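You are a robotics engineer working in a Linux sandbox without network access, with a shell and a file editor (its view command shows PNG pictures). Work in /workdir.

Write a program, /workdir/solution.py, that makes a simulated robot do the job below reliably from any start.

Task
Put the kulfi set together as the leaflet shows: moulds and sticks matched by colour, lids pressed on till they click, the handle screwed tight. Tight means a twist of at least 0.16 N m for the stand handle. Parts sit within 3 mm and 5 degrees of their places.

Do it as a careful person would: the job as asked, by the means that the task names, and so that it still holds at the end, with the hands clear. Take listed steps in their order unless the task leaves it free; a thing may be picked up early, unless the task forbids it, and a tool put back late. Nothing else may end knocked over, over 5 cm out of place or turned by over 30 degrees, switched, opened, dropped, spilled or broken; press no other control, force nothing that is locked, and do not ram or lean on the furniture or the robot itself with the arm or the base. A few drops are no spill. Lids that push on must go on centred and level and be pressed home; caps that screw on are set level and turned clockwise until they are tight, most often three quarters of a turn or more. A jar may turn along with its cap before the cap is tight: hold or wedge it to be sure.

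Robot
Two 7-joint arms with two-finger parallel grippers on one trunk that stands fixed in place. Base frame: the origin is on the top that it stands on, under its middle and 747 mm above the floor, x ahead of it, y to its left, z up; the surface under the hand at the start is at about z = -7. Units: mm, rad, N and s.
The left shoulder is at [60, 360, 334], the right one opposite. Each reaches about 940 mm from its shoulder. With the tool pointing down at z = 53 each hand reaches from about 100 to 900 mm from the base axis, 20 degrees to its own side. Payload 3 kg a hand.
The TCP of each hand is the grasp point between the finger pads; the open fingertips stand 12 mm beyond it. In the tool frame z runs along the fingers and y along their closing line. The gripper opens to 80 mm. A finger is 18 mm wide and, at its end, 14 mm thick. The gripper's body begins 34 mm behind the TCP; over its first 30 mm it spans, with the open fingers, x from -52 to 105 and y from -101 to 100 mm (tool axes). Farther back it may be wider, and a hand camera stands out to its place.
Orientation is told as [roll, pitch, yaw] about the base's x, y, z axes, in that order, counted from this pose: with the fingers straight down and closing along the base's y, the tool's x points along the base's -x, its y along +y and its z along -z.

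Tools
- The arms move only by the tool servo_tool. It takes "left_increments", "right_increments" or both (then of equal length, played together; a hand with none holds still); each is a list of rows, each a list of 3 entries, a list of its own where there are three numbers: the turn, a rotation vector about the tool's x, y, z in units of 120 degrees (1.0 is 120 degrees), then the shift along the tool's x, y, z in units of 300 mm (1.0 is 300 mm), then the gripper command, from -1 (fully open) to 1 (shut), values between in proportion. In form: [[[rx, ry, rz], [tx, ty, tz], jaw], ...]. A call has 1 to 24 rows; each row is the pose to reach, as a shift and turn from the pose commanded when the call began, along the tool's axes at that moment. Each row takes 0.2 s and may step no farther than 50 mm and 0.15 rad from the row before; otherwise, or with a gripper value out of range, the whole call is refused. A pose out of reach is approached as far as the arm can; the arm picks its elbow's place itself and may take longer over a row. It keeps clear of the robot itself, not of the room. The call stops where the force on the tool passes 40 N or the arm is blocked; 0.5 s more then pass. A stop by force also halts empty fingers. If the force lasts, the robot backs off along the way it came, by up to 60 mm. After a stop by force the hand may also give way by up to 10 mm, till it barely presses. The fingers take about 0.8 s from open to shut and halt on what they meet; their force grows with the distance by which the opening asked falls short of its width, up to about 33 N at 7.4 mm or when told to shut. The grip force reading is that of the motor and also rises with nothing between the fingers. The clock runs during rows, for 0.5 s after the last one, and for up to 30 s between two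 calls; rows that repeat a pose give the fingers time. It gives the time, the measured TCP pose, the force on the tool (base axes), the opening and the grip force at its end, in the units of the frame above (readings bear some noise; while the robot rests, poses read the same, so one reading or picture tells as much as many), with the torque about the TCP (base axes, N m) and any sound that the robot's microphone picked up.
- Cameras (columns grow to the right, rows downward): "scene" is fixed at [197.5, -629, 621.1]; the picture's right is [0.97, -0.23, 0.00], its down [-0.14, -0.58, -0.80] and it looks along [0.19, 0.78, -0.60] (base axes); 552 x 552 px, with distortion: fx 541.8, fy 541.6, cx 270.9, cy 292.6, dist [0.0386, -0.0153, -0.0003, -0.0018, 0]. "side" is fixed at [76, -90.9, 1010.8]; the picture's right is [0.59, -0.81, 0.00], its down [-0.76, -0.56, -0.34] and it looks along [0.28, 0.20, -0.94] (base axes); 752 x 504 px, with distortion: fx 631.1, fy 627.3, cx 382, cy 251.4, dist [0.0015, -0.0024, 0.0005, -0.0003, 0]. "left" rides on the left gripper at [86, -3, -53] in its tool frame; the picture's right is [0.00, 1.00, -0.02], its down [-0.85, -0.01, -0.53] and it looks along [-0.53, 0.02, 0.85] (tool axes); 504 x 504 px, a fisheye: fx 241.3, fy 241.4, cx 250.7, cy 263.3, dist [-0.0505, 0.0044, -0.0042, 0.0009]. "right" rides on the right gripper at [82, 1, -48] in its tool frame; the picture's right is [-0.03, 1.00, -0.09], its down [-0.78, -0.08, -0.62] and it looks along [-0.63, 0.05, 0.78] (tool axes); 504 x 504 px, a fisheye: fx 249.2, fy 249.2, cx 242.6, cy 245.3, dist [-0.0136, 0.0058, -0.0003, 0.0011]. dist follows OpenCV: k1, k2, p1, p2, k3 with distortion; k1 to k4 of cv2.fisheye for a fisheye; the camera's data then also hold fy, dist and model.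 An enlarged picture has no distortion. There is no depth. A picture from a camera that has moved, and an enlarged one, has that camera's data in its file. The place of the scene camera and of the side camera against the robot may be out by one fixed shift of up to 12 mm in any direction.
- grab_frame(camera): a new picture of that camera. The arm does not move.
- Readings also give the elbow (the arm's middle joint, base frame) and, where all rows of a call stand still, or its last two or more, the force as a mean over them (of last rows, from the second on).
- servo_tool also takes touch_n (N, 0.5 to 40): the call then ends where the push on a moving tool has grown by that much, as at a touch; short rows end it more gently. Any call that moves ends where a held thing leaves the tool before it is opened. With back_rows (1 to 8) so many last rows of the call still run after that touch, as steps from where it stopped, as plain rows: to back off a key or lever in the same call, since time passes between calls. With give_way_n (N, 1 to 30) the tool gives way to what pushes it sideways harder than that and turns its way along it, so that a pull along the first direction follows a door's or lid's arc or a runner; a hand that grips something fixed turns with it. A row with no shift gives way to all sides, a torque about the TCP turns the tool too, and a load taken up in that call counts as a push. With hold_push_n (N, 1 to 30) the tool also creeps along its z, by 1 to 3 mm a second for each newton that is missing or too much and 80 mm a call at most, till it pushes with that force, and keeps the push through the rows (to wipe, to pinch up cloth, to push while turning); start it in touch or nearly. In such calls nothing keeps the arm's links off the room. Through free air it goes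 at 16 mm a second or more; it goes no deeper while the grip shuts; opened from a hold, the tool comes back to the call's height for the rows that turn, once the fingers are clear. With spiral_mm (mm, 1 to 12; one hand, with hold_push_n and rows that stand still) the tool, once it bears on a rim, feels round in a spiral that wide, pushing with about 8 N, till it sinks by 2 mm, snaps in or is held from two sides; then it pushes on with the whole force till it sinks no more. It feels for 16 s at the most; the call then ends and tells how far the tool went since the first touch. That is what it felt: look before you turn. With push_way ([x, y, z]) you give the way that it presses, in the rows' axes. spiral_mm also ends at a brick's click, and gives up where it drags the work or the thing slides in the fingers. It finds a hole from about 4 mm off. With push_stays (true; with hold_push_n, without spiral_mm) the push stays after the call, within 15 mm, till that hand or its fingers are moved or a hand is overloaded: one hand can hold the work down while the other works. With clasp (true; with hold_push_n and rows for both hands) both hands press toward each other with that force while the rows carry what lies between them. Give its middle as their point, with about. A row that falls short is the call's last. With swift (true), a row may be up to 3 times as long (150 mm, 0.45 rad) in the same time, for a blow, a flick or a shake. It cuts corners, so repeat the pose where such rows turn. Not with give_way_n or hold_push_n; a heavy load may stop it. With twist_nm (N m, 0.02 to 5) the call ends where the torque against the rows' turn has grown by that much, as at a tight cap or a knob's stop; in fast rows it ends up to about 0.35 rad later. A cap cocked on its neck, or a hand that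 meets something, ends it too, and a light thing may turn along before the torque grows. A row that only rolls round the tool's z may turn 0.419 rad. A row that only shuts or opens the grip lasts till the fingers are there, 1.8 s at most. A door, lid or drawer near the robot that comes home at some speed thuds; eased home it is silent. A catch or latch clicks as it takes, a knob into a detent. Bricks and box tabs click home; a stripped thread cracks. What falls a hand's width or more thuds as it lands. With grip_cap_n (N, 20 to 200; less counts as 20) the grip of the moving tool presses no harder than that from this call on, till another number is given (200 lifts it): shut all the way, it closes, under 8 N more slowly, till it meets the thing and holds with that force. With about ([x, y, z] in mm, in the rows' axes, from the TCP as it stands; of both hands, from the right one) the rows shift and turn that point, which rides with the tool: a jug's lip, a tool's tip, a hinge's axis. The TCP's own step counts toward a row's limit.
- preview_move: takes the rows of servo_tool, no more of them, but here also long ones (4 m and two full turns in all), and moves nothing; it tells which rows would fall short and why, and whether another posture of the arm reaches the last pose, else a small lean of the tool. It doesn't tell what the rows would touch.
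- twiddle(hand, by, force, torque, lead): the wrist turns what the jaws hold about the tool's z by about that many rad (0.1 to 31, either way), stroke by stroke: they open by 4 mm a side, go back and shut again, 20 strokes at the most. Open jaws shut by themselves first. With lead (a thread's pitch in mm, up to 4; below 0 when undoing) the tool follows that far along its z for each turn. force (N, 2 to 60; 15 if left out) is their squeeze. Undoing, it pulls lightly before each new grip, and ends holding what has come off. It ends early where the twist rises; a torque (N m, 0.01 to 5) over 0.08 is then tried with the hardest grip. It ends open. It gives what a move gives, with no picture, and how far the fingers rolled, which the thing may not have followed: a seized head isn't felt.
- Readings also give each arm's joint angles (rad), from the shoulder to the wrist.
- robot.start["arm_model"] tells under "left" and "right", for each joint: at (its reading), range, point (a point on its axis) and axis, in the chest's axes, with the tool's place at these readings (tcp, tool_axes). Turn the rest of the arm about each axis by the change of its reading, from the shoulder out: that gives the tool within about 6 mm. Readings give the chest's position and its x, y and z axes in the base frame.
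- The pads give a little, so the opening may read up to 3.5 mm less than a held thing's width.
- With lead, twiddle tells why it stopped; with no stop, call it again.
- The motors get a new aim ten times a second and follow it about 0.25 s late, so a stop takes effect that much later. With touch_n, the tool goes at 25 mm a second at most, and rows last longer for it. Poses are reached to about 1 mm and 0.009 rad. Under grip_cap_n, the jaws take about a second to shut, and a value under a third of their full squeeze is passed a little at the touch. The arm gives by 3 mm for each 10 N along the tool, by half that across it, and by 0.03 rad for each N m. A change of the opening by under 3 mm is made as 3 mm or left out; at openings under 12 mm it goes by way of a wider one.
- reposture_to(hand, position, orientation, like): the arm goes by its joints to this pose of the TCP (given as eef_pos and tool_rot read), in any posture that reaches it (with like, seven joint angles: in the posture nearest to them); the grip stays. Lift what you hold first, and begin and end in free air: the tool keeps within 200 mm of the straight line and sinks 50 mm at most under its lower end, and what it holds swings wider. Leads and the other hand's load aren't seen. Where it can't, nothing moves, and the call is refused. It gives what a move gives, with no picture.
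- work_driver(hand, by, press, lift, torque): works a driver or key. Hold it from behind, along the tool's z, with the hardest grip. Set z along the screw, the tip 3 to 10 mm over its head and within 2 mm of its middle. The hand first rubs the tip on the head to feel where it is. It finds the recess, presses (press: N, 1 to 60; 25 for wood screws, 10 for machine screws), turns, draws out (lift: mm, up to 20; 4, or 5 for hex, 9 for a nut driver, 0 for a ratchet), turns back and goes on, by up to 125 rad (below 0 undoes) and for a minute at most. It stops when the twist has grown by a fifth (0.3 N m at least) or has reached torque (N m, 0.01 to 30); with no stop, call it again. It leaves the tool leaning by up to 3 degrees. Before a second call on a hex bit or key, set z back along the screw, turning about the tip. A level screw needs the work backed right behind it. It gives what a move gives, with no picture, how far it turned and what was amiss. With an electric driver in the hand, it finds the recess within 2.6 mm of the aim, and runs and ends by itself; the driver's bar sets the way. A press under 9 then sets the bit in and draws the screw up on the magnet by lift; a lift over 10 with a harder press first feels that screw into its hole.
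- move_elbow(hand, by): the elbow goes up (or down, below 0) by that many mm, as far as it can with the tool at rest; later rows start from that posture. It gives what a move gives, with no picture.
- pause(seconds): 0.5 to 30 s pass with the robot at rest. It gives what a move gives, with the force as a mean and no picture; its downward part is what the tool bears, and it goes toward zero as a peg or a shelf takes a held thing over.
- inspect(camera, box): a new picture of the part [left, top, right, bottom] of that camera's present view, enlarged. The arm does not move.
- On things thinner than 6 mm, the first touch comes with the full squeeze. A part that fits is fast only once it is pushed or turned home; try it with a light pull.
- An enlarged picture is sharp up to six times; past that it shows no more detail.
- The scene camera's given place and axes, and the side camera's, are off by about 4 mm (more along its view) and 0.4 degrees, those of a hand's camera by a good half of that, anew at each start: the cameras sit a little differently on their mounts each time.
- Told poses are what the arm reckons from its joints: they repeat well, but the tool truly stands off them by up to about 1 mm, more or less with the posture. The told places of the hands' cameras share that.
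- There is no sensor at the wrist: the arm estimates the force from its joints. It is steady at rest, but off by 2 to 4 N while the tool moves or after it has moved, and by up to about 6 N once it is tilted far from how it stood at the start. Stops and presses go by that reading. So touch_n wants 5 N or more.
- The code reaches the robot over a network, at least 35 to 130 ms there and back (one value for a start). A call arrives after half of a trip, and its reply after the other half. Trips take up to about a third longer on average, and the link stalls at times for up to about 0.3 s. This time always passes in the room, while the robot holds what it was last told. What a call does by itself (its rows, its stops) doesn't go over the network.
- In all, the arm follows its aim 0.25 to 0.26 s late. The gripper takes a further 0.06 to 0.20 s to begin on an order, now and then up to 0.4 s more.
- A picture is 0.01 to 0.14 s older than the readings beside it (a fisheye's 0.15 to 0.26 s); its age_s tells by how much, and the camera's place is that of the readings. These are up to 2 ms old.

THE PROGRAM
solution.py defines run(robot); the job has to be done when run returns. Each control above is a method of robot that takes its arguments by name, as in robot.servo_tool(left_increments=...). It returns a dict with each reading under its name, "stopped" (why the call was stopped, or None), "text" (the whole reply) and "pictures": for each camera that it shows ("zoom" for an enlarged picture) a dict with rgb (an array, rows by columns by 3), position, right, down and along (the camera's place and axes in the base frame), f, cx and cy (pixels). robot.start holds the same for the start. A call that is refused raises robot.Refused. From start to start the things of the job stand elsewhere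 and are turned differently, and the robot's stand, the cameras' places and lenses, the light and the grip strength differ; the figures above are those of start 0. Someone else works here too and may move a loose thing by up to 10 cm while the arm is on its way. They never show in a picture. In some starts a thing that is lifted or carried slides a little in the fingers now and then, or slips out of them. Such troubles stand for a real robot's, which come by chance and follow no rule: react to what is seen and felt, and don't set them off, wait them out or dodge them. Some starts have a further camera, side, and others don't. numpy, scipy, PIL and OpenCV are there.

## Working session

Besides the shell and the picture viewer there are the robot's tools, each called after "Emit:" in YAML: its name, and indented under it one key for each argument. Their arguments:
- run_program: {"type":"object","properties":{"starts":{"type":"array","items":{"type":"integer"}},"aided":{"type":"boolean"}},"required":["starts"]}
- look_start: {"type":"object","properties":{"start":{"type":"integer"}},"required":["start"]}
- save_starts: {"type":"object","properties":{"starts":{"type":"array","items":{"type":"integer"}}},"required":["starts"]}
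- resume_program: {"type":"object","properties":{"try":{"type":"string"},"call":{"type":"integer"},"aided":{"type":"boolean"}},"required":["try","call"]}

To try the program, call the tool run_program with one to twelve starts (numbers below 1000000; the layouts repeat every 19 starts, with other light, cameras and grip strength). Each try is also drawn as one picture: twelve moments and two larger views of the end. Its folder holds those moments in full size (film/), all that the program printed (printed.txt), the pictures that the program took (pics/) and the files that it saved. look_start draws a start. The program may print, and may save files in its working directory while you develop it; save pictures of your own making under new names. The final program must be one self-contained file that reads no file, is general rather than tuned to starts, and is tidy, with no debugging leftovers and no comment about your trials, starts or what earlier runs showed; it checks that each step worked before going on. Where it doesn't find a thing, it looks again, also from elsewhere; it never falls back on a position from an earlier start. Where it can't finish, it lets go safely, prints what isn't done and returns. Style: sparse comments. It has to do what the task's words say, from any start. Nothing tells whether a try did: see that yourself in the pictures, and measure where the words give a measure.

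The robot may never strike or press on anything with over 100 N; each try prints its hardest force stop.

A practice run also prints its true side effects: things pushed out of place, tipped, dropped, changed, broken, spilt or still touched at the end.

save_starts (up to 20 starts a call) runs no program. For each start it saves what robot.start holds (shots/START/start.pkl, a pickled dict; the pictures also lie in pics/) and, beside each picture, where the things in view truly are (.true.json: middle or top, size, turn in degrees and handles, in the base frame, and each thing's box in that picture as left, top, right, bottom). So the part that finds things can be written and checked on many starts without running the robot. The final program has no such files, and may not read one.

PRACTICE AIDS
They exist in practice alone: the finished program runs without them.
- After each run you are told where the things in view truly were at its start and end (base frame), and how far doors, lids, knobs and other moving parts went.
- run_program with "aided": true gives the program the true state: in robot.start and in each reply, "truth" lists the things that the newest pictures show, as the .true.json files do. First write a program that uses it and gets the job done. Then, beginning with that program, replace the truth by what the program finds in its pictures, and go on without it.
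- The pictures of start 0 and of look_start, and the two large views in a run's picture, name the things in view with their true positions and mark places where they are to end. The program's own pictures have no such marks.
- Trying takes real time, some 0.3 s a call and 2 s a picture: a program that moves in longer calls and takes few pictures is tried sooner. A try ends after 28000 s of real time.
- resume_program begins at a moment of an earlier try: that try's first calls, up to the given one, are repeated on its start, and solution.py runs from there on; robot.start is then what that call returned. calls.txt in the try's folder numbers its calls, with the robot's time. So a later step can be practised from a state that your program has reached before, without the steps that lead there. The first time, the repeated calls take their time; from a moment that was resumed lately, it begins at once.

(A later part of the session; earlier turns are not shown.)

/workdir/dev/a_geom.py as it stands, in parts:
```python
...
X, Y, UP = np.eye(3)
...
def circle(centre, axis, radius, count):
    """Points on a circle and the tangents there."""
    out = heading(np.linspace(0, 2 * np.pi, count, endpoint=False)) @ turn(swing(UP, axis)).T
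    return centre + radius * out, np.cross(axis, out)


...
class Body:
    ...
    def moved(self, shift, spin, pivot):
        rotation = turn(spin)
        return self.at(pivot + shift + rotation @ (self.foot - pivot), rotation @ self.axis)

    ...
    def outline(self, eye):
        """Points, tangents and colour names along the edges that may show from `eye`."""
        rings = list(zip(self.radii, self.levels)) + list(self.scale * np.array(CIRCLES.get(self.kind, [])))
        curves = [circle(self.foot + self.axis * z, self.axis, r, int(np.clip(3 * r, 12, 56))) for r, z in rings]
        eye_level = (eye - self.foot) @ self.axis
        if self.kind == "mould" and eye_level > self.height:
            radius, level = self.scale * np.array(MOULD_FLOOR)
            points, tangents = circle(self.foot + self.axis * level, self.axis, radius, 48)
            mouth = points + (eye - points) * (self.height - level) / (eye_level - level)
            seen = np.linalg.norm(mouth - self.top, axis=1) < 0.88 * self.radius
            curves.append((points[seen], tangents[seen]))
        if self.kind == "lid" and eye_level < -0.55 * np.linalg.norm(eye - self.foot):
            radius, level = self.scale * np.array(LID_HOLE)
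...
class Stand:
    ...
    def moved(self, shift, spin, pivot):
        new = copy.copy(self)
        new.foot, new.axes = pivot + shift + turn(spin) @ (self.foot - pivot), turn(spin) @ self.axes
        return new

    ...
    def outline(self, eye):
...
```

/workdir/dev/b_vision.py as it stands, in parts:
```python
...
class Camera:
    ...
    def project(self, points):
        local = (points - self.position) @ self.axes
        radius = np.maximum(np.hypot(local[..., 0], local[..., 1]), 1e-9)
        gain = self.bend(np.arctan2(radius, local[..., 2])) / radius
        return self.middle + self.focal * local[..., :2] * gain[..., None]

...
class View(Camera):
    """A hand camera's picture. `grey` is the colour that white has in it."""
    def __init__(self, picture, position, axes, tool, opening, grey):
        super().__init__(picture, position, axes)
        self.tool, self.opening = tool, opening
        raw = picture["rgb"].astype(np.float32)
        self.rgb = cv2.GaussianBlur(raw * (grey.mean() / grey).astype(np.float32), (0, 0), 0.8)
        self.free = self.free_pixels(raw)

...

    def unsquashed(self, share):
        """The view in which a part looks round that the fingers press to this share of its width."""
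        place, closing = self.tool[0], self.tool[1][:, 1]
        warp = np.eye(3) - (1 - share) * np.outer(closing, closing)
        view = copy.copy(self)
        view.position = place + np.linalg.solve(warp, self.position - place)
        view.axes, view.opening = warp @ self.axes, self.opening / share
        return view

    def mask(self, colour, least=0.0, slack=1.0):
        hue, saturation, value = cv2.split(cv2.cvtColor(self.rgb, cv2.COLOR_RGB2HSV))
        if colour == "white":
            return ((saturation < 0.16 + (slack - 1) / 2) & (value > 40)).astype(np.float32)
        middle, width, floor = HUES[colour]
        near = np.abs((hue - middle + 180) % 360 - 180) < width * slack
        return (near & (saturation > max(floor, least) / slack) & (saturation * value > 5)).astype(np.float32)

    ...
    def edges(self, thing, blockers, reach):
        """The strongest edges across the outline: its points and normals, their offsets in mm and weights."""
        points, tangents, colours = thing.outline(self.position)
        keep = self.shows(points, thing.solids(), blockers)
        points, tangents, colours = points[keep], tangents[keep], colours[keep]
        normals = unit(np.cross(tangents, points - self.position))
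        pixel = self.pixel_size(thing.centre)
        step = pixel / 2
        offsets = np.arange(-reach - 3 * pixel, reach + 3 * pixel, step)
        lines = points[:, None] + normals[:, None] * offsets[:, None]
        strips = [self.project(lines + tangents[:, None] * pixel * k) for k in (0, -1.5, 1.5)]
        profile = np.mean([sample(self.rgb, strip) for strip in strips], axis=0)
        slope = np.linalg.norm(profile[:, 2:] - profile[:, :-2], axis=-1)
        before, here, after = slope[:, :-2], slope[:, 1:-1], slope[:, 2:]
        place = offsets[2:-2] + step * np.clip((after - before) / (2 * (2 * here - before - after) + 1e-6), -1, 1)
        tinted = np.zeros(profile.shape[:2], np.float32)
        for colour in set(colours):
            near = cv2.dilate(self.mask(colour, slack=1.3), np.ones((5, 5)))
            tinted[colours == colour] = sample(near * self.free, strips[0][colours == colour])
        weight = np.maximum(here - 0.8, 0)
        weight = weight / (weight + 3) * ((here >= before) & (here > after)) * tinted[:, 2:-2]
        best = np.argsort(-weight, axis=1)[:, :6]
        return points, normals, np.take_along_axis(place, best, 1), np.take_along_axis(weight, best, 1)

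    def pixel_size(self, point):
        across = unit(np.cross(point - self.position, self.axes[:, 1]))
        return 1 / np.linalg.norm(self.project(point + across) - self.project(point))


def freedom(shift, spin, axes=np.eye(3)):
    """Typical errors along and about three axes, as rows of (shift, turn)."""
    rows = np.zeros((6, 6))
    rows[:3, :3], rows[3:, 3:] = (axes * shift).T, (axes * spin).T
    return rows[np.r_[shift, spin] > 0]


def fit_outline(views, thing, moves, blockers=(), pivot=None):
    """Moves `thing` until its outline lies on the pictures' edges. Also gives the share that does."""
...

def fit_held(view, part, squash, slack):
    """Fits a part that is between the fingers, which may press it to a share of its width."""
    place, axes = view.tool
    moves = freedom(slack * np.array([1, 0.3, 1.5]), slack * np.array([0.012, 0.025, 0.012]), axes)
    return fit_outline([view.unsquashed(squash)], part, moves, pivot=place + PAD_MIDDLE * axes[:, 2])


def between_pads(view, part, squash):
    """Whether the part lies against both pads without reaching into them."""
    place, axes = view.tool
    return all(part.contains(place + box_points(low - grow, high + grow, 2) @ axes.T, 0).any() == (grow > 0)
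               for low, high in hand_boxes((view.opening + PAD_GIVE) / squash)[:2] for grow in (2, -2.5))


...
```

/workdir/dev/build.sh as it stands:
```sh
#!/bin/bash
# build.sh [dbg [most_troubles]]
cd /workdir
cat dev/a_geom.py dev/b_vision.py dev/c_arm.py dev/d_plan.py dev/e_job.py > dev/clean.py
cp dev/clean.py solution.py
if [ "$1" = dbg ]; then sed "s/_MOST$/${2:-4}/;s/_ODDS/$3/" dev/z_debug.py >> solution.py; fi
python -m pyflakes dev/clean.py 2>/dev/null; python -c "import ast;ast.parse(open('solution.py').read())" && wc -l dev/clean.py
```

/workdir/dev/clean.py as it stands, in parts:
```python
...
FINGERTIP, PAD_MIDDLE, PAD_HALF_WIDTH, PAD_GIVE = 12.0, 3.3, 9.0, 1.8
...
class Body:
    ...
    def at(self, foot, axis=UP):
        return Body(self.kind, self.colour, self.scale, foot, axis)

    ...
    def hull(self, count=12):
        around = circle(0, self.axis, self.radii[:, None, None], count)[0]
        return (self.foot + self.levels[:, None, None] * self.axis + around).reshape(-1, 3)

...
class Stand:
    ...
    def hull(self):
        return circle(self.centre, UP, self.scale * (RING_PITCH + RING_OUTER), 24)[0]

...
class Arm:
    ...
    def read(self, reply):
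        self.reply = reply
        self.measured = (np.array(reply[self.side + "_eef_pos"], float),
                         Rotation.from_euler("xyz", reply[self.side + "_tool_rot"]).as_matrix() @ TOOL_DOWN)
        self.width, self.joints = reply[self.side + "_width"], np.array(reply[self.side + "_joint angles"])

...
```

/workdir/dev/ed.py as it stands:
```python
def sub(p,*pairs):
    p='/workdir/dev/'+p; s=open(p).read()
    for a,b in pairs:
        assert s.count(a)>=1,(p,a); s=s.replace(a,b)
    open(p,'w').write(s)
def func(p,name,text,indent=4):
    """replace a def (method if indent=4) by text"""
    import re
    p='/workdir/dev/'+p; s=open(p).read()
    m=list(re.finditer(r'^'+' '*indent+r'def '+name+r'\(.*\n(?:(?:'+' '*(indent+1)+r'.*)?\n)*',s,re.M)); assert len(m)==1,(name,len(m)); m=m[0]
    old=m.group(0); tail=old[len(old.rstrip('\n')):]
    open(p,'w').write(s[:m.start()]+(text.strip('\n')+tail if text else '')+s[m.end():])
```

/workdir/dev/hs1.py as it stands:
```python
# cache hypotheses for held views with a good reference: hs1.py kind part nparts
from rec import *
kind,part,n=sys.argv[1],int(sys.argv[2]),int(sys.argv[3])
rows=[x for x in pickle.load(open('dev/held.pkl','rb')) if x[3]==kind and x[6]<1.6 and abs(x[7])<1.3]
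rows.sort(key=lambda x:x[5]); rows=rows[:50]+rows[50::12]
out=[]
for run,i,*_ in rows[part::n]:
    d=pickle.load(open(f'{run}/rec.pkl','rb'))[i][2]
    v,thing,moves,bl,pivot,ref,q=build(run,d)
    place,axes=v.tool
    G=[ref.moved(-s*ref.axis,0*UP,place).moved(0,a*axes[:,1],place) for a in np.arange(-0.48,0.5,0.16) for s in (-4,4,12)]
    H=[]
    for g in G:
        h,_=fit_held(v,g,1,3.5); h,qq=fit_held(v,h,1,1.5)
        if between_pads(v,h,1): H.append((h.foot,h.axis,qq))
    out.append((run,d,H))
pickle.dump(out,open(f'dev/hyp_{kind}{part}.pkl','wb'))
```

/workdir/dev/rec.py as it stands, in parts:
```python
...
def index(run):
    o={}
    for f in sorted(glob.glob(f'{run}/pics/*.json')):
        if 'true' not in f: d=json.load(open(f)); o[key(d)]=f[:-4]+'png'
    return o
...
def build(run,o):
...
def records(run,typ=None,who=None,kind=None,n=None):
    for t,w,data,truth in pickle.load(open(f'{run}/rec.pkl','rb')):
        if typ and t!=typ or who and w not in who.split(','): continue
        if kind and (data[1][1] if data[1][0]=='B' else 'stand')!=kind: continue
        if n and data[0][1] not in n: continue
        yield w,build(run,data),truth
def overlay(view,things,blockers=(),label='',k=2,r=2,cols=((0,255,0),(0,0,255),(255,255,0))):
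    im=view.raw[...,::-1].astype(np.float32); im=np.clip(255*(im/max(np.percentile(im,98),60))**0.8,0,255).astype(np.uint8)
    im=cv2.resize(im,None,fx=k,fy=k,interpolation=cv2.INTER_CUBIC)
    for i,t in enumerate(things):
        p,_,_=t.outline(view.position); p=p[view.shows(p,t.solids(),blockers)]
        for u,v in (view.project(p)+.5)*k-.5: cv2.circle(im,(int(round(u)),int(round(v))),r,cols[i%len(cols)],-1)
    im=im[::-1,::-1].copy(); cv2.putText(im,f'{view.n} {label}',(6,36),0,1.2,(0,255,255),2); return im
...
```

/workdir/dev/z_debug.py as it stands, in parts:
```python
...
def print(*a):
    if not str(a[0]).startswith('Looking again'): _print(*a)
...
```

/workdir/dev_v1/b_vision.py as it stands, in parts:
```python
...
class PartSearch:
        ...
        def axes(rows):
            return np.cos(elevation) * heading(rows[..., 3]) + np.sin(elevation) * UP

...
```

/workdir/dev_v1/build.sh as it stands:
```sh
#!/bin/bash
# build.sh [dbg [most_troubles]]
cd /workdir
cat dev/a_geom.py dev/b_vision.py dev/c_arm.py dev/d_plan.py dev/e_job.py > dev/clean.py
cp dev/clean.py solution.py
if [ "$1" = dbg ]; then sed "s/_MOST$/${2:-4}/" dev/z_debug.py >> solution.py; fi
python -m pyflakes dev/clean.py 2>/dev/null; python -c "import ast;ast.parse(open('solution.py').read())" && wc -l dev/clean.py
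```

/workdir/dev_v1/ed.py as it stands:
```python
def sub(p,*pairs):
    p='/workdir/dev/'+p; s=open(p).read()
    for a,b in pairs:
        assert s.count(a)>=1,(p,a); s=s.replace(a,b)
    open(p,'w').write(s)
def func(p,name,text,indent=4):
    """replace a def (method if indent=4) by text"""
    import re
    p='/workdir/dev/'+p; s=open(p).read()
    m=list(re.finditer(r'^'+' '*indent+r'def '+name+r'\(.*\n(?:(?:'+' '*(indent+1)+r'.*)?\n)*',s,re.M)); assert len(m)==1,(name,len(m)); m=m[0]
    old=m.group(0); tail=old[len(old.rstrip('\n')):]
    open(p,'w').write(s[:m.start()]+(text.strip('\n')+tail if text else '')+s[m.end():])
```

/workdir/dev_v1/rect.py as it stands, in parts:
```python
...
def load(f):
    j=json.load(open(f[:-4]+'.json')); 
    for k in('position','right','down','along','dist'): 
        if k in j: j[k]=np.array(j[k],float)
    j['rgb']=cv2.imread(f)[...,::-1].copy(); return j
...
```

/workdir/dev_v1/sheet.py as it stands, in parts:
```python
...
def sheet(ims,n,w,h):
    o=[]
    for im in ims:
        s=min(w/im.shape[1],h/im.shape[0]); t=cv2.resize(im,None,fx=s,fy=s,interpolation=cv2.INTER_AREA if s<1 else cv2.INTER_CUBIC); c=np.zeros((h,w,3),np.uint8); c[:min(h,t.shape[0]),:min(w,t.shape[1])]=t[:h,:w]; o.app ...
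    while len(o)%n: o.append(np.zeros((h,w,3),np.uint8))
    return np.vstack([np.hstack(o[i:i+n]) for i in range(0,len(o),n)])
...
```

```bash
cd /workdir; cat > dev/hs2.py <<'E'
from rec import *
kind=sys.argv[1]
def silhouette(v,b):
    im=np.zeros(v.free.shape,np.uint8); c=np.rint(16*v.project(b.hull(32))).astype(np.int32).reshape(-1,32,2)
    for a,z in zip(c,c[1:]): cv2.fillConvexPoly(im,cv2.convexHull(np.vstack([a,z])),255,cv2.LINE_AA,4)
    return im/255
def scores(v,b,M):
    P,N,O,W=v.edges(b,(),1.2); fine=max(.15,.7*v.pixel_size(b.centre))
    s={}
    hit=((np.abs(O)<2*fine)&(W>.25)).any(1); s['q']=hit.mean(); s['count']=hit.sum()/200
    raw=3*W/(1-W); w8=raw/(raw+8)
    m=(w8*np.exp(-.5*(O/(1.5*fine))**2)).max(1); s['soft']=m.mean(); s['softsum']=m.sum()/200
    m3=(W*np.exp(-.5*(O/(1.5*fine))**2)).max(1); s['sum3']=m3.sum()/200
    ax=np.abs(N@b.axis); s['axial']=(m*ax).sum()/ax.sum()
    lev=(P-b.foot)@b.axis/b.height; ends=[(lev<.01),(lev>.99)]
    s['ends']=np.mean([m[e].mean() if e.any() else 0 for e in ends]+[m.mean()]*2)
    S=silhouette(v,b); s['area']=(S*(M-.5)).sum()/M.sum()*2
    return s
res=[]
for p in (0,1):
  for run,d,H in pickle.load(open(f'dev/hyp_{kind}{p}.pkl','rb')):
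    v,thing,moves,bl,pivot,ref,q=build(run,d); M=v.mask(ref.colour,slack=1.3)
    B=[ref]+[ref.at(f,a) for f,a,_ in H]
    bad=[b for b in B if np.linalg.norm(np.cross(b.foot-ref.foot,ref.axis))>3.5]
    if not bad: continue
    s0=scores(v,ref,M); S=[scores(v,b,M) for b in bad]
    res.append({k:s0[k]-max(s[k] for s in S) for k in s0})
print(len(res))
for k in res[0]:
    x=np.array([r[k] for r in res]); print(f'{k:8}',(x<0).sum(),np.percentile(x,[0,5,25,50,75]).round(3).tolist())
E
time OMP_NUM_THREADS=1 python3 dev/hs2.py stick
```

```text
80
q        46 [-0.187, -0.139, -0.073, -0.016, 0.028]
count    36 [-0.09, -0.065, -0.025, 0.007, 0.04]
soft     29 [-0.091, -0.069, -0.015, 0.008, 0.043]
softsum  21 [-0.055, -0.023, -0.001, 0.016, 0.037]
sum3     27 [-0.075, -0.039, -0.005, 0.017, 0.04]
axial    6 [-0.049, -0.032, 0.054, 0.077, 0.101]
ends     5 [-0.033, -0.018, 0.083, 0.154, 0.211]
area     45 [-0.155, -0.094, -0.033, -0.004, 0.009]
real	0m14.508s
user	0m14.546s
sys	0m0.525s
```

```bash
cd /workdir; cat >> dev/hs2.py <<'E'
E
python3 - <<'E'
s=open('/workdir/dev/hs2.py').read()
s=s.replace("    S=silhouette(v,b); s['area']=(S*(M-.5)).sum()/M.sum()*2\n","""    for nm,wt in (('w1',.15+ax),('w2',.3+ax*(1+4*(np.abs(lev-.5)>.49))),('w3',.3+ax*(1+8*(np.abs(lev-.5)>.49))),('w4',1+8*(np.abs(lev-.5)>.49))): s[nm]=(m*wt).sum()/wt.sum()
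    s['ends3']=np.mean([m3[e].mean() if e.any() else 0 for e in ends]+[m3.mean()]*2)
    s['endshit']=np.mean([hit[e].mean() if e.any() else 0 for e in ends]+[hit.mean()]*2)
""").replace("res=[]","res=[]; ims=[]").replace("print(len(res))","""    if res[-1]['ends']<0.03: ims+=[overlay(v,[ref,bad[np.argmax([s['ends'] for s in S])]],(),run[-3:]+' %.2f'%res[-1]['ends'])[:,250:750]]
if ims: cv2.imwrite('my/a.png',sheet(ims[:6],6,280,560))
print(len(res))""")
open('/workdir/dev/hs2.py','w').write(s)
E
OMP_NUM_THREADS=1 python3 dev/hs2.py stick
```

```text
80
q        46 [-0.187, -0.139, -0.073, -0.016, 0.028]
count    36 [-0.09, -0.065, -0.025, 0.007, 0.04]
soft     29 [-0.091, -0.069, -0.015, 0.008, 0.043]
softsum  21 [-0.055, -0.023, -0.001, 0.016, 0.037]
sum3     27 [-0.075, -0.039, -0.005, 0.017, 0.04]
axial    6 [-0.049, -0.032, 0.054, 0.077, 0.101]
ends     5 [-0.033, -0.018, 0.083, 0.154, 0.211]
w1       6 [-0.04, -0.024, 0.045, 0.06, 0.084]
w2       7 [-0.059, -0.028, 0.039, 0.09, 0.133]
w3       10 [-0.078, -0.038, 0.037, 0.094, 0.156]
w4       6 [-0.083, -0.043, 0.052, 0.092, 0.137]
ends3    5 [-0.058, -0.031, 0.102, 0.167, 0.239]
endshit  15 [-0.266, -0.113, 0.03, 0.131, 0.234]
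```

View /workdir/my/a.png

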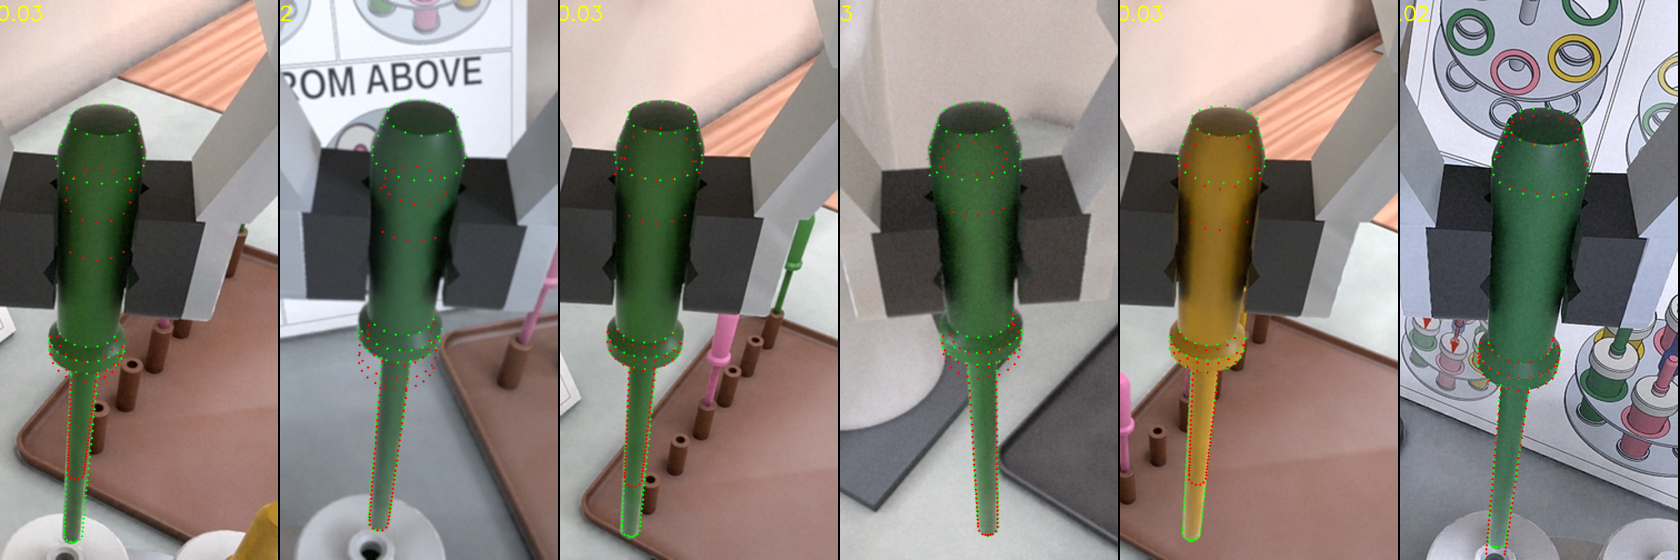

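```bash
cd /workdir; python3 - <<'E'
import sys; sys.path.insert(0,'dev')
from ed import *
sub('a_geom.py',
 ('''        curves = [circle(self.foot + self.axis * z, self.axis, r, int(np.clip(3 * r, 12, 56))) for r, z in rings]
''','''        curves = [circle(self.foot + self.axis * z, self.axis, r, int(np.clip(3 * r, 12 if 0 < z < self.height else 48, 56)))
                  for r, z in rings]
'''))
sub('b_vision.py',
 ('''    def pixel_size(self, point):''','''    def agreement(self, part):
        """How strong the edges are on the part's outline. Its ends, which tell most of its pose, count for half."""
        points, _, offsets, weights = self.edges(part, (), 1.2)
        match = (weights * np.exp(-0.5 * (offsets / max(0.25, self.pixel_size(part.centre))) ** 2)).max(1)
        level = (points - part.foot) @ part.axis / part.height
        return np.mean([match[rows].sum() / (rows.sum() + 1) for rows in (level < 0.01, level < 0.5, level > 0.5, level > 0.99)])

    def pixel_size(self, point):'''))
E
dev/build.sh >/dev/null; cat > dev/hs3.py <<'E'
# agreement of fits from true and perturbed priors, against truth: hs3.py kind part nparts
from rec import *
kind,part,n=sys.argv[1],int(sys.argv[2]),int(sys.argv[3])
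rows=[x for x in pickle.load(open('dev/held.pkl','rb')) if x[3]==kind and x[6]<1.6 and abs(x[7])<1.3]
rows.sort(key=lambda x:x[5]); rows=rows[:50]+rows[50::12]
out=[]
for run,i,*_ in rows[part::n]:
    _,_,d,truth=pickle.load(open(f'{run}/rec.pkl','rb'))[i]
    v,thing,moves,bl,pivot,ref,q=build(run,d); place,axes=v.tool
    x=min([x for x in truth if x['name'].endswith(kind)],key=lambda x:np.linalg.norm(x['centre']-ref.centre))
    f,qf=fit_held(v,thing,1,1); H=[(f,qf)]
    for g in [ref.moved(-s*ref.axis,0*UP,place).moved(0,a*axes[:,1],place) for a in np.arange(-0.48,0.5,0.16) for s in (-4,4,12)]:
        h,_=fit_held(v,g,1,3.5); h,qq=fit_held(v,h,1,1.5)
        if between_pads(v,h,1): H.append((h,qq))
    out.append((run,v.n,ref.colour,np.array([(qq,v.agreement(h),np.linalg.norm(np.cross(h.foot-ref.foot,ref.axis)),np.linalg.norm(h.centre-x['centre']),np.degrees(h.tilt)-x['tilt']) for h,qq in H])))
pickle.dump(out,open(f'dev/hs3_{kind}{part}.pkl','wb'))
E
cat > dev/hs4.py <<'E'
import pickle,sys,numpy as np
np.set_printoptions(suppress=True,precision=2,linewidth=200)
R=sum([pickle.load(open(f'dev/hs3_{sys.argv[1]}{p}.pkl','rb')) for p in (0,1)],[])
P=lambda x:np.percentile(x,[0,5,25,50,75,95,100])
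print('first q',P([r[3][0,0] for r in R])); print('first agr',P([r[3][0,1] for r in R])); print('first tip',P([r[3][0,2] for r in R])); print('first |tilt|',P([abs(r[3][0,4]) for r in R]))
B=np.array([r[3][r[3][:,1].argmax()] for r in R]); print('best agr',P(B[:,1])); print('best tip',P(B[:,2])); print('best |tilt|',P(abs(B[:,4]))); print('best centre',P(B[:,3]))
print('bad agr',P([r[3][r[3][:,2]>3.5,1].max(initial=0) for r in R]))
print('bad-first',P([r[3][r[3][:,2]>3.5,1].max(initial=0)-r[3][0,1] for r in R]))
print('bad-good',P([r[3][r[3][:,2]>3.5,1].max(initial=0)-r[3][1:][r[3][1:,2]<2.5,1].max(initial=0) for r in R]))
print([(r[0][5:],r[1],r[2]) for r,b in zip(R,B) if b[2]>3])
E
(OMP_NUM_THREADS=1 python3 dev/hs3.py stick 0 2 & OMP_NUM_THREADS=1 python3 dev/hs3.py stick 1 2; wait); python3 dev/hs4.py stick
```

```text
first q [0.48 0.59 0.71 0.75 0.88 0.96 0.98]
first agr [0.19 0.38 0.51 0.57 0.68 0.79 0.83]
first tip [0.01 0.01 0.03 0.06 0.08 0.26 0.98]
first |tilt| [0.01 0.07 0.14 0.25 0.38 0.58 0.87]
best agr [0.27 0.38 0.51 0.57 0.69 0.79 0.83]
best tip [ 0.    0.01  0.04  0.07  0.14  5.12 22.48]
best |tilt| [ 0.02  0.06  0.19  0.27  0.4   3.82 19.6 ]
best centre [0.17 0.34 0.65 0.99 1.33 5.04 9.67]
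bad agr [0.26 0.29 0.33 0.39 0.45 0.55 0.6 ]
bad-first [-0.44 -0.37 -0.26 -0.21 -0.12  0.01  0.1 ]
bad-good [-0.44 -0.37 -0.26 -0.22 -0.12  0.01  0.34]
[('020_start128', 1267, 'green'), ('020_start128', 1261, 'green'), ('020_start128', 1034, 'yellow'), ('026_start148', 618, 'green'), ('019_start115', 1032, 'pink'), ('019_start122', 924, 'green')]
```

```bash
cd /workdir; cat > dev/hs5.py <<'E'
from rec import *
ims=[]
for r,n in [('020_start128',1267),('020_start128',1034),('026_start148',618),('019_start115',1032),('019_start122',924)]:
    run='runs/'+r
    w,(v,thing,moves,bl,pivot,ref,q),truth=next(records(run,'fit',n=[n])); place,axes=v.tool
    x=min([x for x in truth if x['name'].endswith('stick')],key=lambda x:np.linalg.norm(x['centre']-ref.centre))
    H=[fit_held(v,ref.moved(-s*ref.axis+dx*axes[:,0],0*UP,place).moved(0,a*axes[:,1],place),1,1)[0] for a in np.arange(-.06,.061,.03) for s in (-2,0,2) for dx in (-2,0,2)]
    b=max(H,key=v.agreement)
    print(r,n,'scale',round(ref.scale*114,1),x['size'],'ref %.2f best %.2f'%(v.agreement(ref),v.agreement(b)),'err',(ref.centre-x['centre'])@axes,(b.centre-x['centre'])@axes,'lean',np.degrees(ref.axis@axes)[:2],np.degrees(b.axis@axes)[:2],x['tilt'],between_pads(v,b,1))
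    ims.append(overlay(v,[ref,b])[:,250:750])
cv2.imwrite('my/a.png',sheet(ims,5,330,660))
E
OMP_NUM_THREADS=1 python3 dev/hs5.py
```

```text
020_start128 1267 scale 110.9 [15.0, 15.0, 110.0] ref 0.19 best 0.25 err [-0.08 -0.2  -0.09] [-4.17 -0.16 -0.41] lean [0.4  0.47] [4.   0.25] 0 True
020_start128 1034 scale 110.9 [15.0, 15.0, 110.0] ref 0.24 best 0.27 err [-0.31  0.12 -0.51] [-5.1  -0.05 -0.13] lean [-0.11  0.08] [3.04 0.25] 1 True
026_start148 618 scale 121.0 [16.0, 16.0, 121.0] ref 0.26 best 0.35 err [-1.14  0.05  0.19] [-5.63 -0.28 -0.45] lean [ 0.4 -0.3] [4.63 0.12] 1 True
019_start115 1032 scale 125.4 [17.0, 17.0, 125.0] ref 0.39 best 0.42 err [-0.31 -0.11  0.54] [-2.95 -0.22 -0.12] lean [23.34  0.14] [25.29  0.33] 0 True
019_start122 924 scale 123.0 [17.0, 17.0, 122.0] ref 0.49 best 0.50 err [-0.03  0.12  0.57] [-0.38  0.13  0.8 ] lean [0.12 0.12] [-0.06  0.13] 0 True
```

View /workdir/my/a.png

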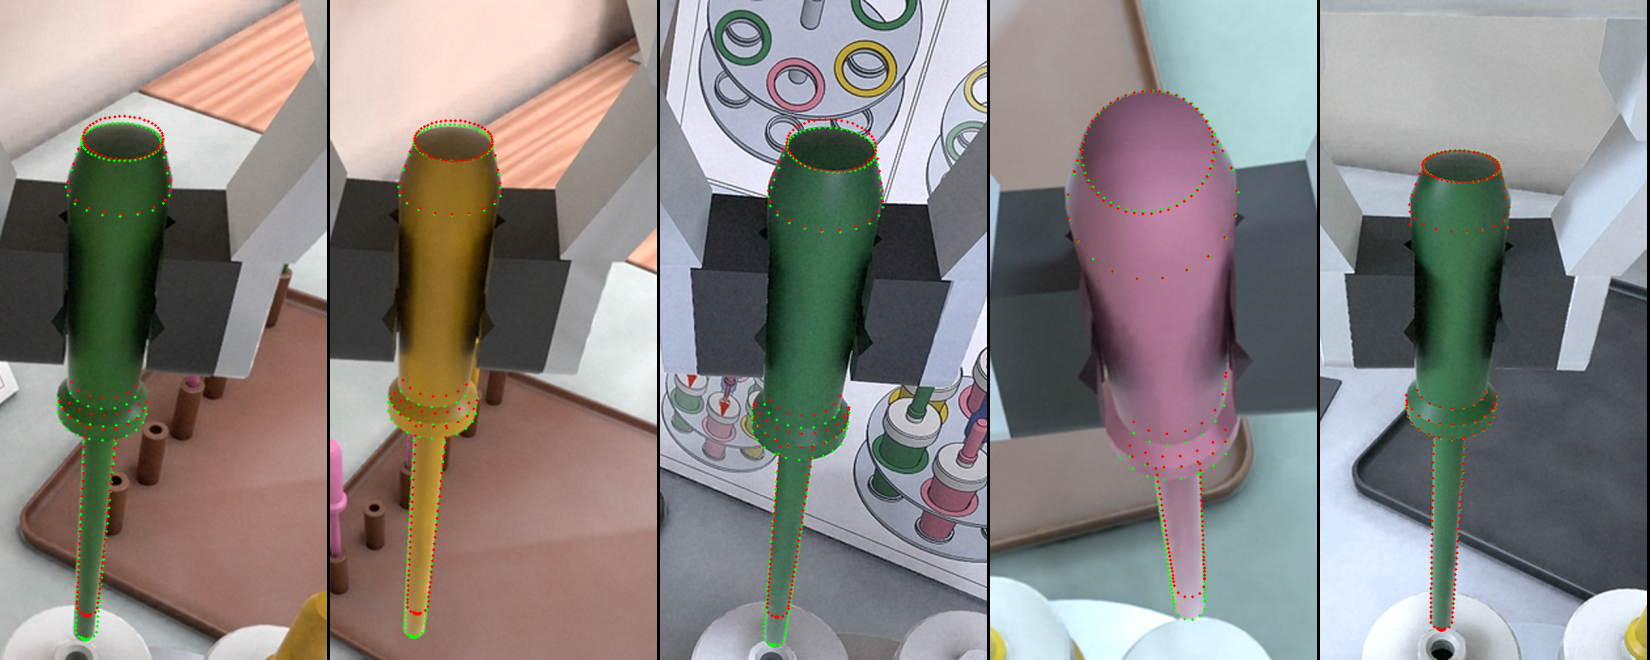

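```bash
cd /workdir; (OMP_NUM_THREADS=1 python3 dev/hs1.py stick 0 2 & OMP_NUM_THREADS=1 python3 dev/hs1.py stick 1 2; wait); cat > dev/hs2.py <<'E'
from rec import *
kind=sys.argv[1]
def scores(v,b):
    P,N,O,W=v.edges(b,(),2); s={}
    lev=(P-b.foot)@b.axis/b.height; raw=3*W/(1-W)
    for nm,w in (('w3',W),('sq',W**2),('w8',raw/(raw+8))):
      for tol in (.3,.5,.8):
        m=(w*np.exp(-.5*(O/tol)**2)).max(1)
        s[nm,tol]=np.mean([m[r].sum()/(r.sum()+1) for r in (lev<.01,lev<.5,lev>.5,lev>.99)])
        g=np.digitize(lev,[.01,.5,.8,.99]); s[nm,tol,'g5']=(np.bincount(g,m,5)/(np.bincount(g,None,5)+1)).mean()
    return s
res=[]; first=[]
for p in (0,1):
  for run,d,H in pickle.load(open(f'dev/hyp_{kind}{p}.pkl','rb')):
    v,thing,moves,bl,pivot,ref,q=build(run,d)
    B=[ref]+[ref.at(f,a) for f,a,_ in H]
    bad=[b for b in B if np.linalg.norm(np.cross(b.foot-ref.foot,ref.axis))>3.5]
    if not bad: continue
    s0=scores(v,ref); S=[scores(v,b) for b in bad]; first.append(s0)
    res.append({k:s0[k]-max(s[k] for s in S) for k in s0})
for k in res[0]:
    x=np.array([r[k] for r in res]); f=np.array([r[k] for r in first]); print(f'{str(k):20}',(x<0).sum(),np.percentile(x,[0,5,25,50]).round(3).tolist(),'good',np.percentile(f,[0,25,50]),'bad',np.percentile(f-x,[50,90,100]))
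E
OMP_NUM_THREADS=1 python3 dev/hs2.py stick
```

```text
('w3', 0.3)          8 [-0.114, -0.04, 0.114, 0.197] good [0.2  0.51 0.58] bad [0.41 0.5  0.62]
('w3', 0.3, 'g5')    4 [-0.066, 0.016, 0.114, 0.158] good [0.25 0.49 0.56] bad [0.4  0.51 0.6 ]
('w3', 0.5)          9 [-0.148, -0.035, 0.119, 0.194] good [0.23 0.55 0.63] bad [0.45 0.56 0.67]
('w3', 0.5, 'g5')    4 [-0.098, 0.008, 0.112, 0.147] good [0.28 0.53 0.61] bad [0.46 0.56 0.66]
('w3', 0.8)          8 [-0.167, -0.046, 0.119, 0.187] good [0.25 0.58 0.66] bad [0.48 0.6  0.7 ]
('w3', 0.8, 'g5')    4 [-0.114, 0.002, 0.105, 0.143] good [0.31 0.56 0.64] bad [0.5  0.6  0.69]
('sq', 0.3)          7 [-0.096, -0.028, 0.098, 0.198] good [0.14 0.41 0.48] bad [0.31 0.42 0.5 ]
('sq', 0.3, 'g5')    4 [-0.038, 0.024, 0.102, 0.154] good [0.17 0.39 0.47] bad [0.31 0.42 0.49]
('sq', 0.5)          7 [-0.121, -0.021, 0.098, 0.192] good [0.16 0.44 0.52] bad [0.34 0.45 0.54]
('sq', 0.5, 'g5')    4 [-0.063, 0.026, 0.102, 0.148] good [0.2  0.42 0.49] bad [0.35 0.46 0.54]
('sq', 0.8)          8 [-0.136, -0.031, 0.09, 0.181] good [0.18 0.46 0.54] bad [0.38 0.48 0.58]
('sq', 0.8, 'g5')    4 [-0.077, 0.003, 0.096, 0.14] good [0.22 0.45 0.52] bad [0.38 0.49 0.58]
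('w8', 0.3)          6 [-0.09, -0.027, 0.093, 0.183] good [0.14 0.39 0.46] bad [0.3  0.4  0.49]
('w8', 0.3, 'g5')    4 [-0.037, 0.022, 0.092, 0.143] good [0.17 0.37 0.45] bad [0.31 0.41 0.48]
('w8', 0.5)          8 [-0.115, -0.014, 0.092, 0.178] good [0.16 0.42 0.5 ] bad [0.34 0.44 0.52]
('w8', 0.5, 'g5')    4 [-0.062, 0.019, 0.094, 0.136] good [0.2  0.41 0.48] bad [0.35 0.45 0.52]
('w8', 0.8)          7 [-0.13, -0.02, 0.092, 0.168] good [0.17 0.45 0.52] bad [0.37 0.47 0.56]
('w8', 0.8, 'g5')    4 [-0.075, 0.009, 0.087, 0.128] good [0.21 0.43 0.5 ] bad [0.38 0.48 0.56]
```

```bash
cd /workdir; python3 - <<'E'
s=open('/workdir/dev/hs2.py').read()
a=s.index('def scores'); b=s.index('res=[]')
s=s[:a]+'''M0=View.mask
def scores(v,b):
  s={}
  for mode,f in (('none',lambda self,c,least=0,slack=1:np.ones_like(self.free)),('half',lambda self,c,least=0,slack=1:.6+.4*M0(self,c,least,slack)),('slack2.2',lambda self,c,least=0,slack=1:M0(self,c,least,2.2))):
    if not hasattr(v,mode): setattr(v,mode,f(v,b.colour,0,1.3))
    View.mask=lambda self,*a,**k:getattr(v,mode)
    P,N,O,W=v.edges(b,(),1.2); lev=(P-b.foot)@b.axis/b.height
    for nm,w in (('w3',W),('sq',W**2)):
        m=(w*np.exp(-.5*(O/.3)**2)).max(1)
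        s[mode,nm]=np.mean([m[r].sum()/(r.sum()+1) for r in (lev<.01,lev<.5,lev>.5,lev>.99)])
        g=np.digitize(lev,[.01,.5,.8,.99]); s[mode,nm,'g5']=(np.bincount(g,m,5)/(np.bincount(g,None,5)+1)).mean()
        s[mode,nm,'mean']=m.mean()
  return s
'''+s[b:].replace(':20',':28')
open('/workdir/dev/hs2.py','w').write(s)
E
OMP_NUM_THREADS=1 python3 dev/hs2.py stick
```

```text
('none', 'w3')               0 [0.065, 0.125, 0.201, 0.242] good [0.48 0.69 0.73] bad [0.47 0.56 0.63]
('none', 'w3', 'g5')         0 [0.021, 0.13, 0.169, 0.199] good [0.49 0.63 0.67] bad [0.46 0.52 0.61]
('none', 'w3', 'mean')       1 [-0.011, 0.042, 0.083, 0.138] good [0.58 0.67 0.7 ] bad [0.58 0.65 0.72]
('none', 'sq')               0 [0.061, 0.116, 0.208, 0.236] good [0.4  0.58 0.64] bad [0.38 0.45 0.51]
('none', 'sq', 'g5')         0 [0.012, 0.094, 0.162, 0.193] good [0.4  0.52 0.58] bad [0.37 0.44 0.5 ]
('none', 'sq', 'mean')       1 [-0.02, 0.036, 0.092, 0.142] good [0.48 0.57 0.6 ] bad [0.47 0.56 0.63]
('half', 'w3')               0 [0.031, 0.07, 0.165, 0.225] good [0.4  0.63 0.67] bad [0.44 0.51 0.63]
('half', 'w3', 'g5')         0 [0.056, 0.094, 0.152, 0.183] good [0.42 0.58 0.63] bad [0.44 0.51 0.61]
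('half', 'w3', 'mean')       0 [0.024, 0.04, 0.074, 0.111] good [0.47 0.6  0.65] bad [0.54 0.65 0.69]
('half', 'sq')               1 [-0.006, 0.039, 0.137, 0.217] good [0.27 0.49 0.54] bad [0.34 0.42 0.5 ]
('half', 'sq', 'g5')         0 [0.047, 0.065, 0.13, 0.172] good [0.27 0.45 0.51] bad [0.34 0.43 0.49]
('half', 'sq', 'mean')       1 [-0.005, 0.03, 0.064, 0.097] good [0.32 0.47 0.52] bad [0.43 0.54 0.59]
('slack2.2', 'w3')           3 [-0.042, 0.013, 0.162, 0.238] good [0.31 0.58 0.68] bad [0.44 0.52 0.62]
('slack2.2', 'w3', 'g5')     0 [0.014, 0.051, 0.151, 0.186] good [0.38 0.57 0.63] bad [0.44 0.52 0.61]
('slack2.2', 'w3', 'mean')   5 [-0.053, -0.003, 0.059, 0.107] good [0.44 0.62 0.66] bad [0.54 0.65 0.72]
('slack2.2', 'sq')           2 [-0.03, 0.037, 0.152, 0.231] good [0.23 0.49 0.58] bad [0.35 0.44 0.5 ]
('slack2.2', 'sq', 'g5')     0 [0.017, 0.044, 0.139, 0.178] good [0.29 0.47 0.53] bad [0.35 0.44 0.49]
('slack2.2', 'sq', 'mean')   4 [-0.035, 0.005, 0.062, 0.114] good [0.34 0.5  0.57] bad [0.43 0.55 0.63]
```

```bash
cd /workdir; python3 - <<'E'
import sys; sys.path.insert(0,'dev')
from ed import *
sub('b_vision.py',
 ('''        self.tool, self.opening = tool, opening
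''','''        self.tool, self.opening, self.colour_blind = tool, opening, False
'''),
 ('''        tinted = np.zeros(profile.shape[:2], np.float32)
        for colour in set(colours):
''','''        tinted = np.ones(profile.shape[:2], np.float32)
        for colour in () if self.colour_blind else set(colours):
'''),
 ('''(offsets / max(0.25, self.pixel_size(part.centre)))''','(offsets / 0.3)'))
func('b_vision.py','unsquashed','''
    def of_held(self, share):
        """The view in which a part looks round that the fingers press to this share of its width.

        It takes no heed of colour, because a held part is seen at a glancing angle, where it mirrors the room.
        """
        place, closing = self.tool[0], self.tool[1][:, 1]
        warp = np.eye(3) - (1 - share) * np.outer(closing, closing)
        view = copy.copy(self)
        view.position = place + np.linalg.solve(warp, self.position - place)
        view.axes, view.opening, view.colour_blind = warp @ self.axes, self.opening / share, True
        return view
''')
func('b_vision.py','fit_held','''
def fit_held(view, part, squash, slack):
    """Fits a part that is between the fingers, which may press it to a share of its width."""
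    view, (place, axes) = view.of_held(squash), view.tool
    moves = freedom(slack * np.array([1, 0.3, 1.5]), slack * np.array([0.012, 0.025, 0.012]), axes)
    part, _ = fit_outline([view], part, moves, pivot=place + PAD_MIDDLE * axes[:, 2])
    return part, view.agreement(part)
''',0)
E
dev/build.sh >/dev/null; sed -i 's/(qq,v.agreement(h),/(qq,qq,/; s/rows=rows\[:50\]+rows\[50::12\]/rows=rows[:40]+rows[40::len(rows)\/\/24]/' dev/hs3.py; sed -i "s/print('first q',P(\[r\[3\]\[0,0\] for r in R\])); //" dev/hs4.py; for k in stick mould handle; do (OMP_NUM_THREADS=1 python3 dev/hs3.py $k 0 2 & OMP_NUM_THREADS=1 python3 dev/hs3.py $k 1 2; wait); echo == $k; python3 dev/hs4.py $k; done
```

```text
== stick
first agr [0.54 0.62 0.71 0.74 0.76 0.79 0.85]
first tip [0.   0.01 0.03 0.09 0.19 0.71 1.21]
first |tilt| [0.07 0.1  0.19 0.3  0.39 0.49 0.57]
best agr [0.54 0.63 0.71 0.75 0.76 0.8  0.85]
best tip [0.01 0.02 0.05 0.11 0.24 0.8  6.43]
best |tilt| [0.07 0.09 0.19 0.3  0.39 0.55 7.13]
best centre [0.09 0.28 0.61 0.79 1.06 1.56 7.65]
bad agr [0.4  0.42 0.47 0.49 0.51 0.62 0.72]
bad-first [-0.37 -0.31 -0.28 -0.26 -0.19 -0.08  0.05]
bad-good [-0.37 -0.31 -0.28 -0.26 -0.2  -0.08  0.05]
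[('021_start139', 886, 'green')]
== mould
first agr [0.39 0.41 0.55 0.66 0.7  0.77 0.81]
first tip [0.   0.   0.01 0.09 0.5  0.99 2.04]
first |tilt| [0.01 0.09 0.24 0.35 0.48 0.74 3.04]
best agr [0.39 0.48 0.58 0.67 0.71 0.77 0.81]
best tip [ 0.    0.01  0.05  0.34  0.75  1.71 13.13]
best |tilt| [0.08 0.15 0.33 0.45 0.69 3.02 8.36]
best centre [0.23 0.37 0.72 0.94 1.23 2.08 6.51]
bad agr [0.2  0.3  0.36 0.42 0.5  0.61 0.71]
bad-first [-0.55 -0.32 -0.25 -0.2  -0.12 -0.01  0.02]
bad-good [-0.55 -0.35 -0.27 -0.21 -0.15 -0.04  0.02]
[('021_start124', 359, 'yellow'), ('019_start116', 415, 'green')]
== handle
first agr [0.58 0.61 0.63 0.65 0.67 0.69 0.7 ]
first tip [0.01 0.01 0.03 0.06 0.13 0.19 0.23]
first |tilt| [0.03 0.12 0.22 0.3  0.48 0.69 0.78]
best agr [0.59 0.62 0.63 0.66 0.67 0.69 0.7 ]
best tip [0.01 0.02 0.03 0.09 0.17 0.28 0.36]
best |tilt| [0.09 0.12 0.2  0.3  0.49 0.69 0.84]
best centre [0.24 0.31 0.45 0.76 0.94 1.27 1.54]
bad agr [0.22 0.28 0.32 0.34 0.36 0.39 0.44]
bad-first [-0.41 -0.38 -0.33 -0.32 -0.3  -0.25 -0.23]
bad-good [-0.41 -0.38 -0.33 -0.32 -0.3  -0.26 -0.24]
[]
```

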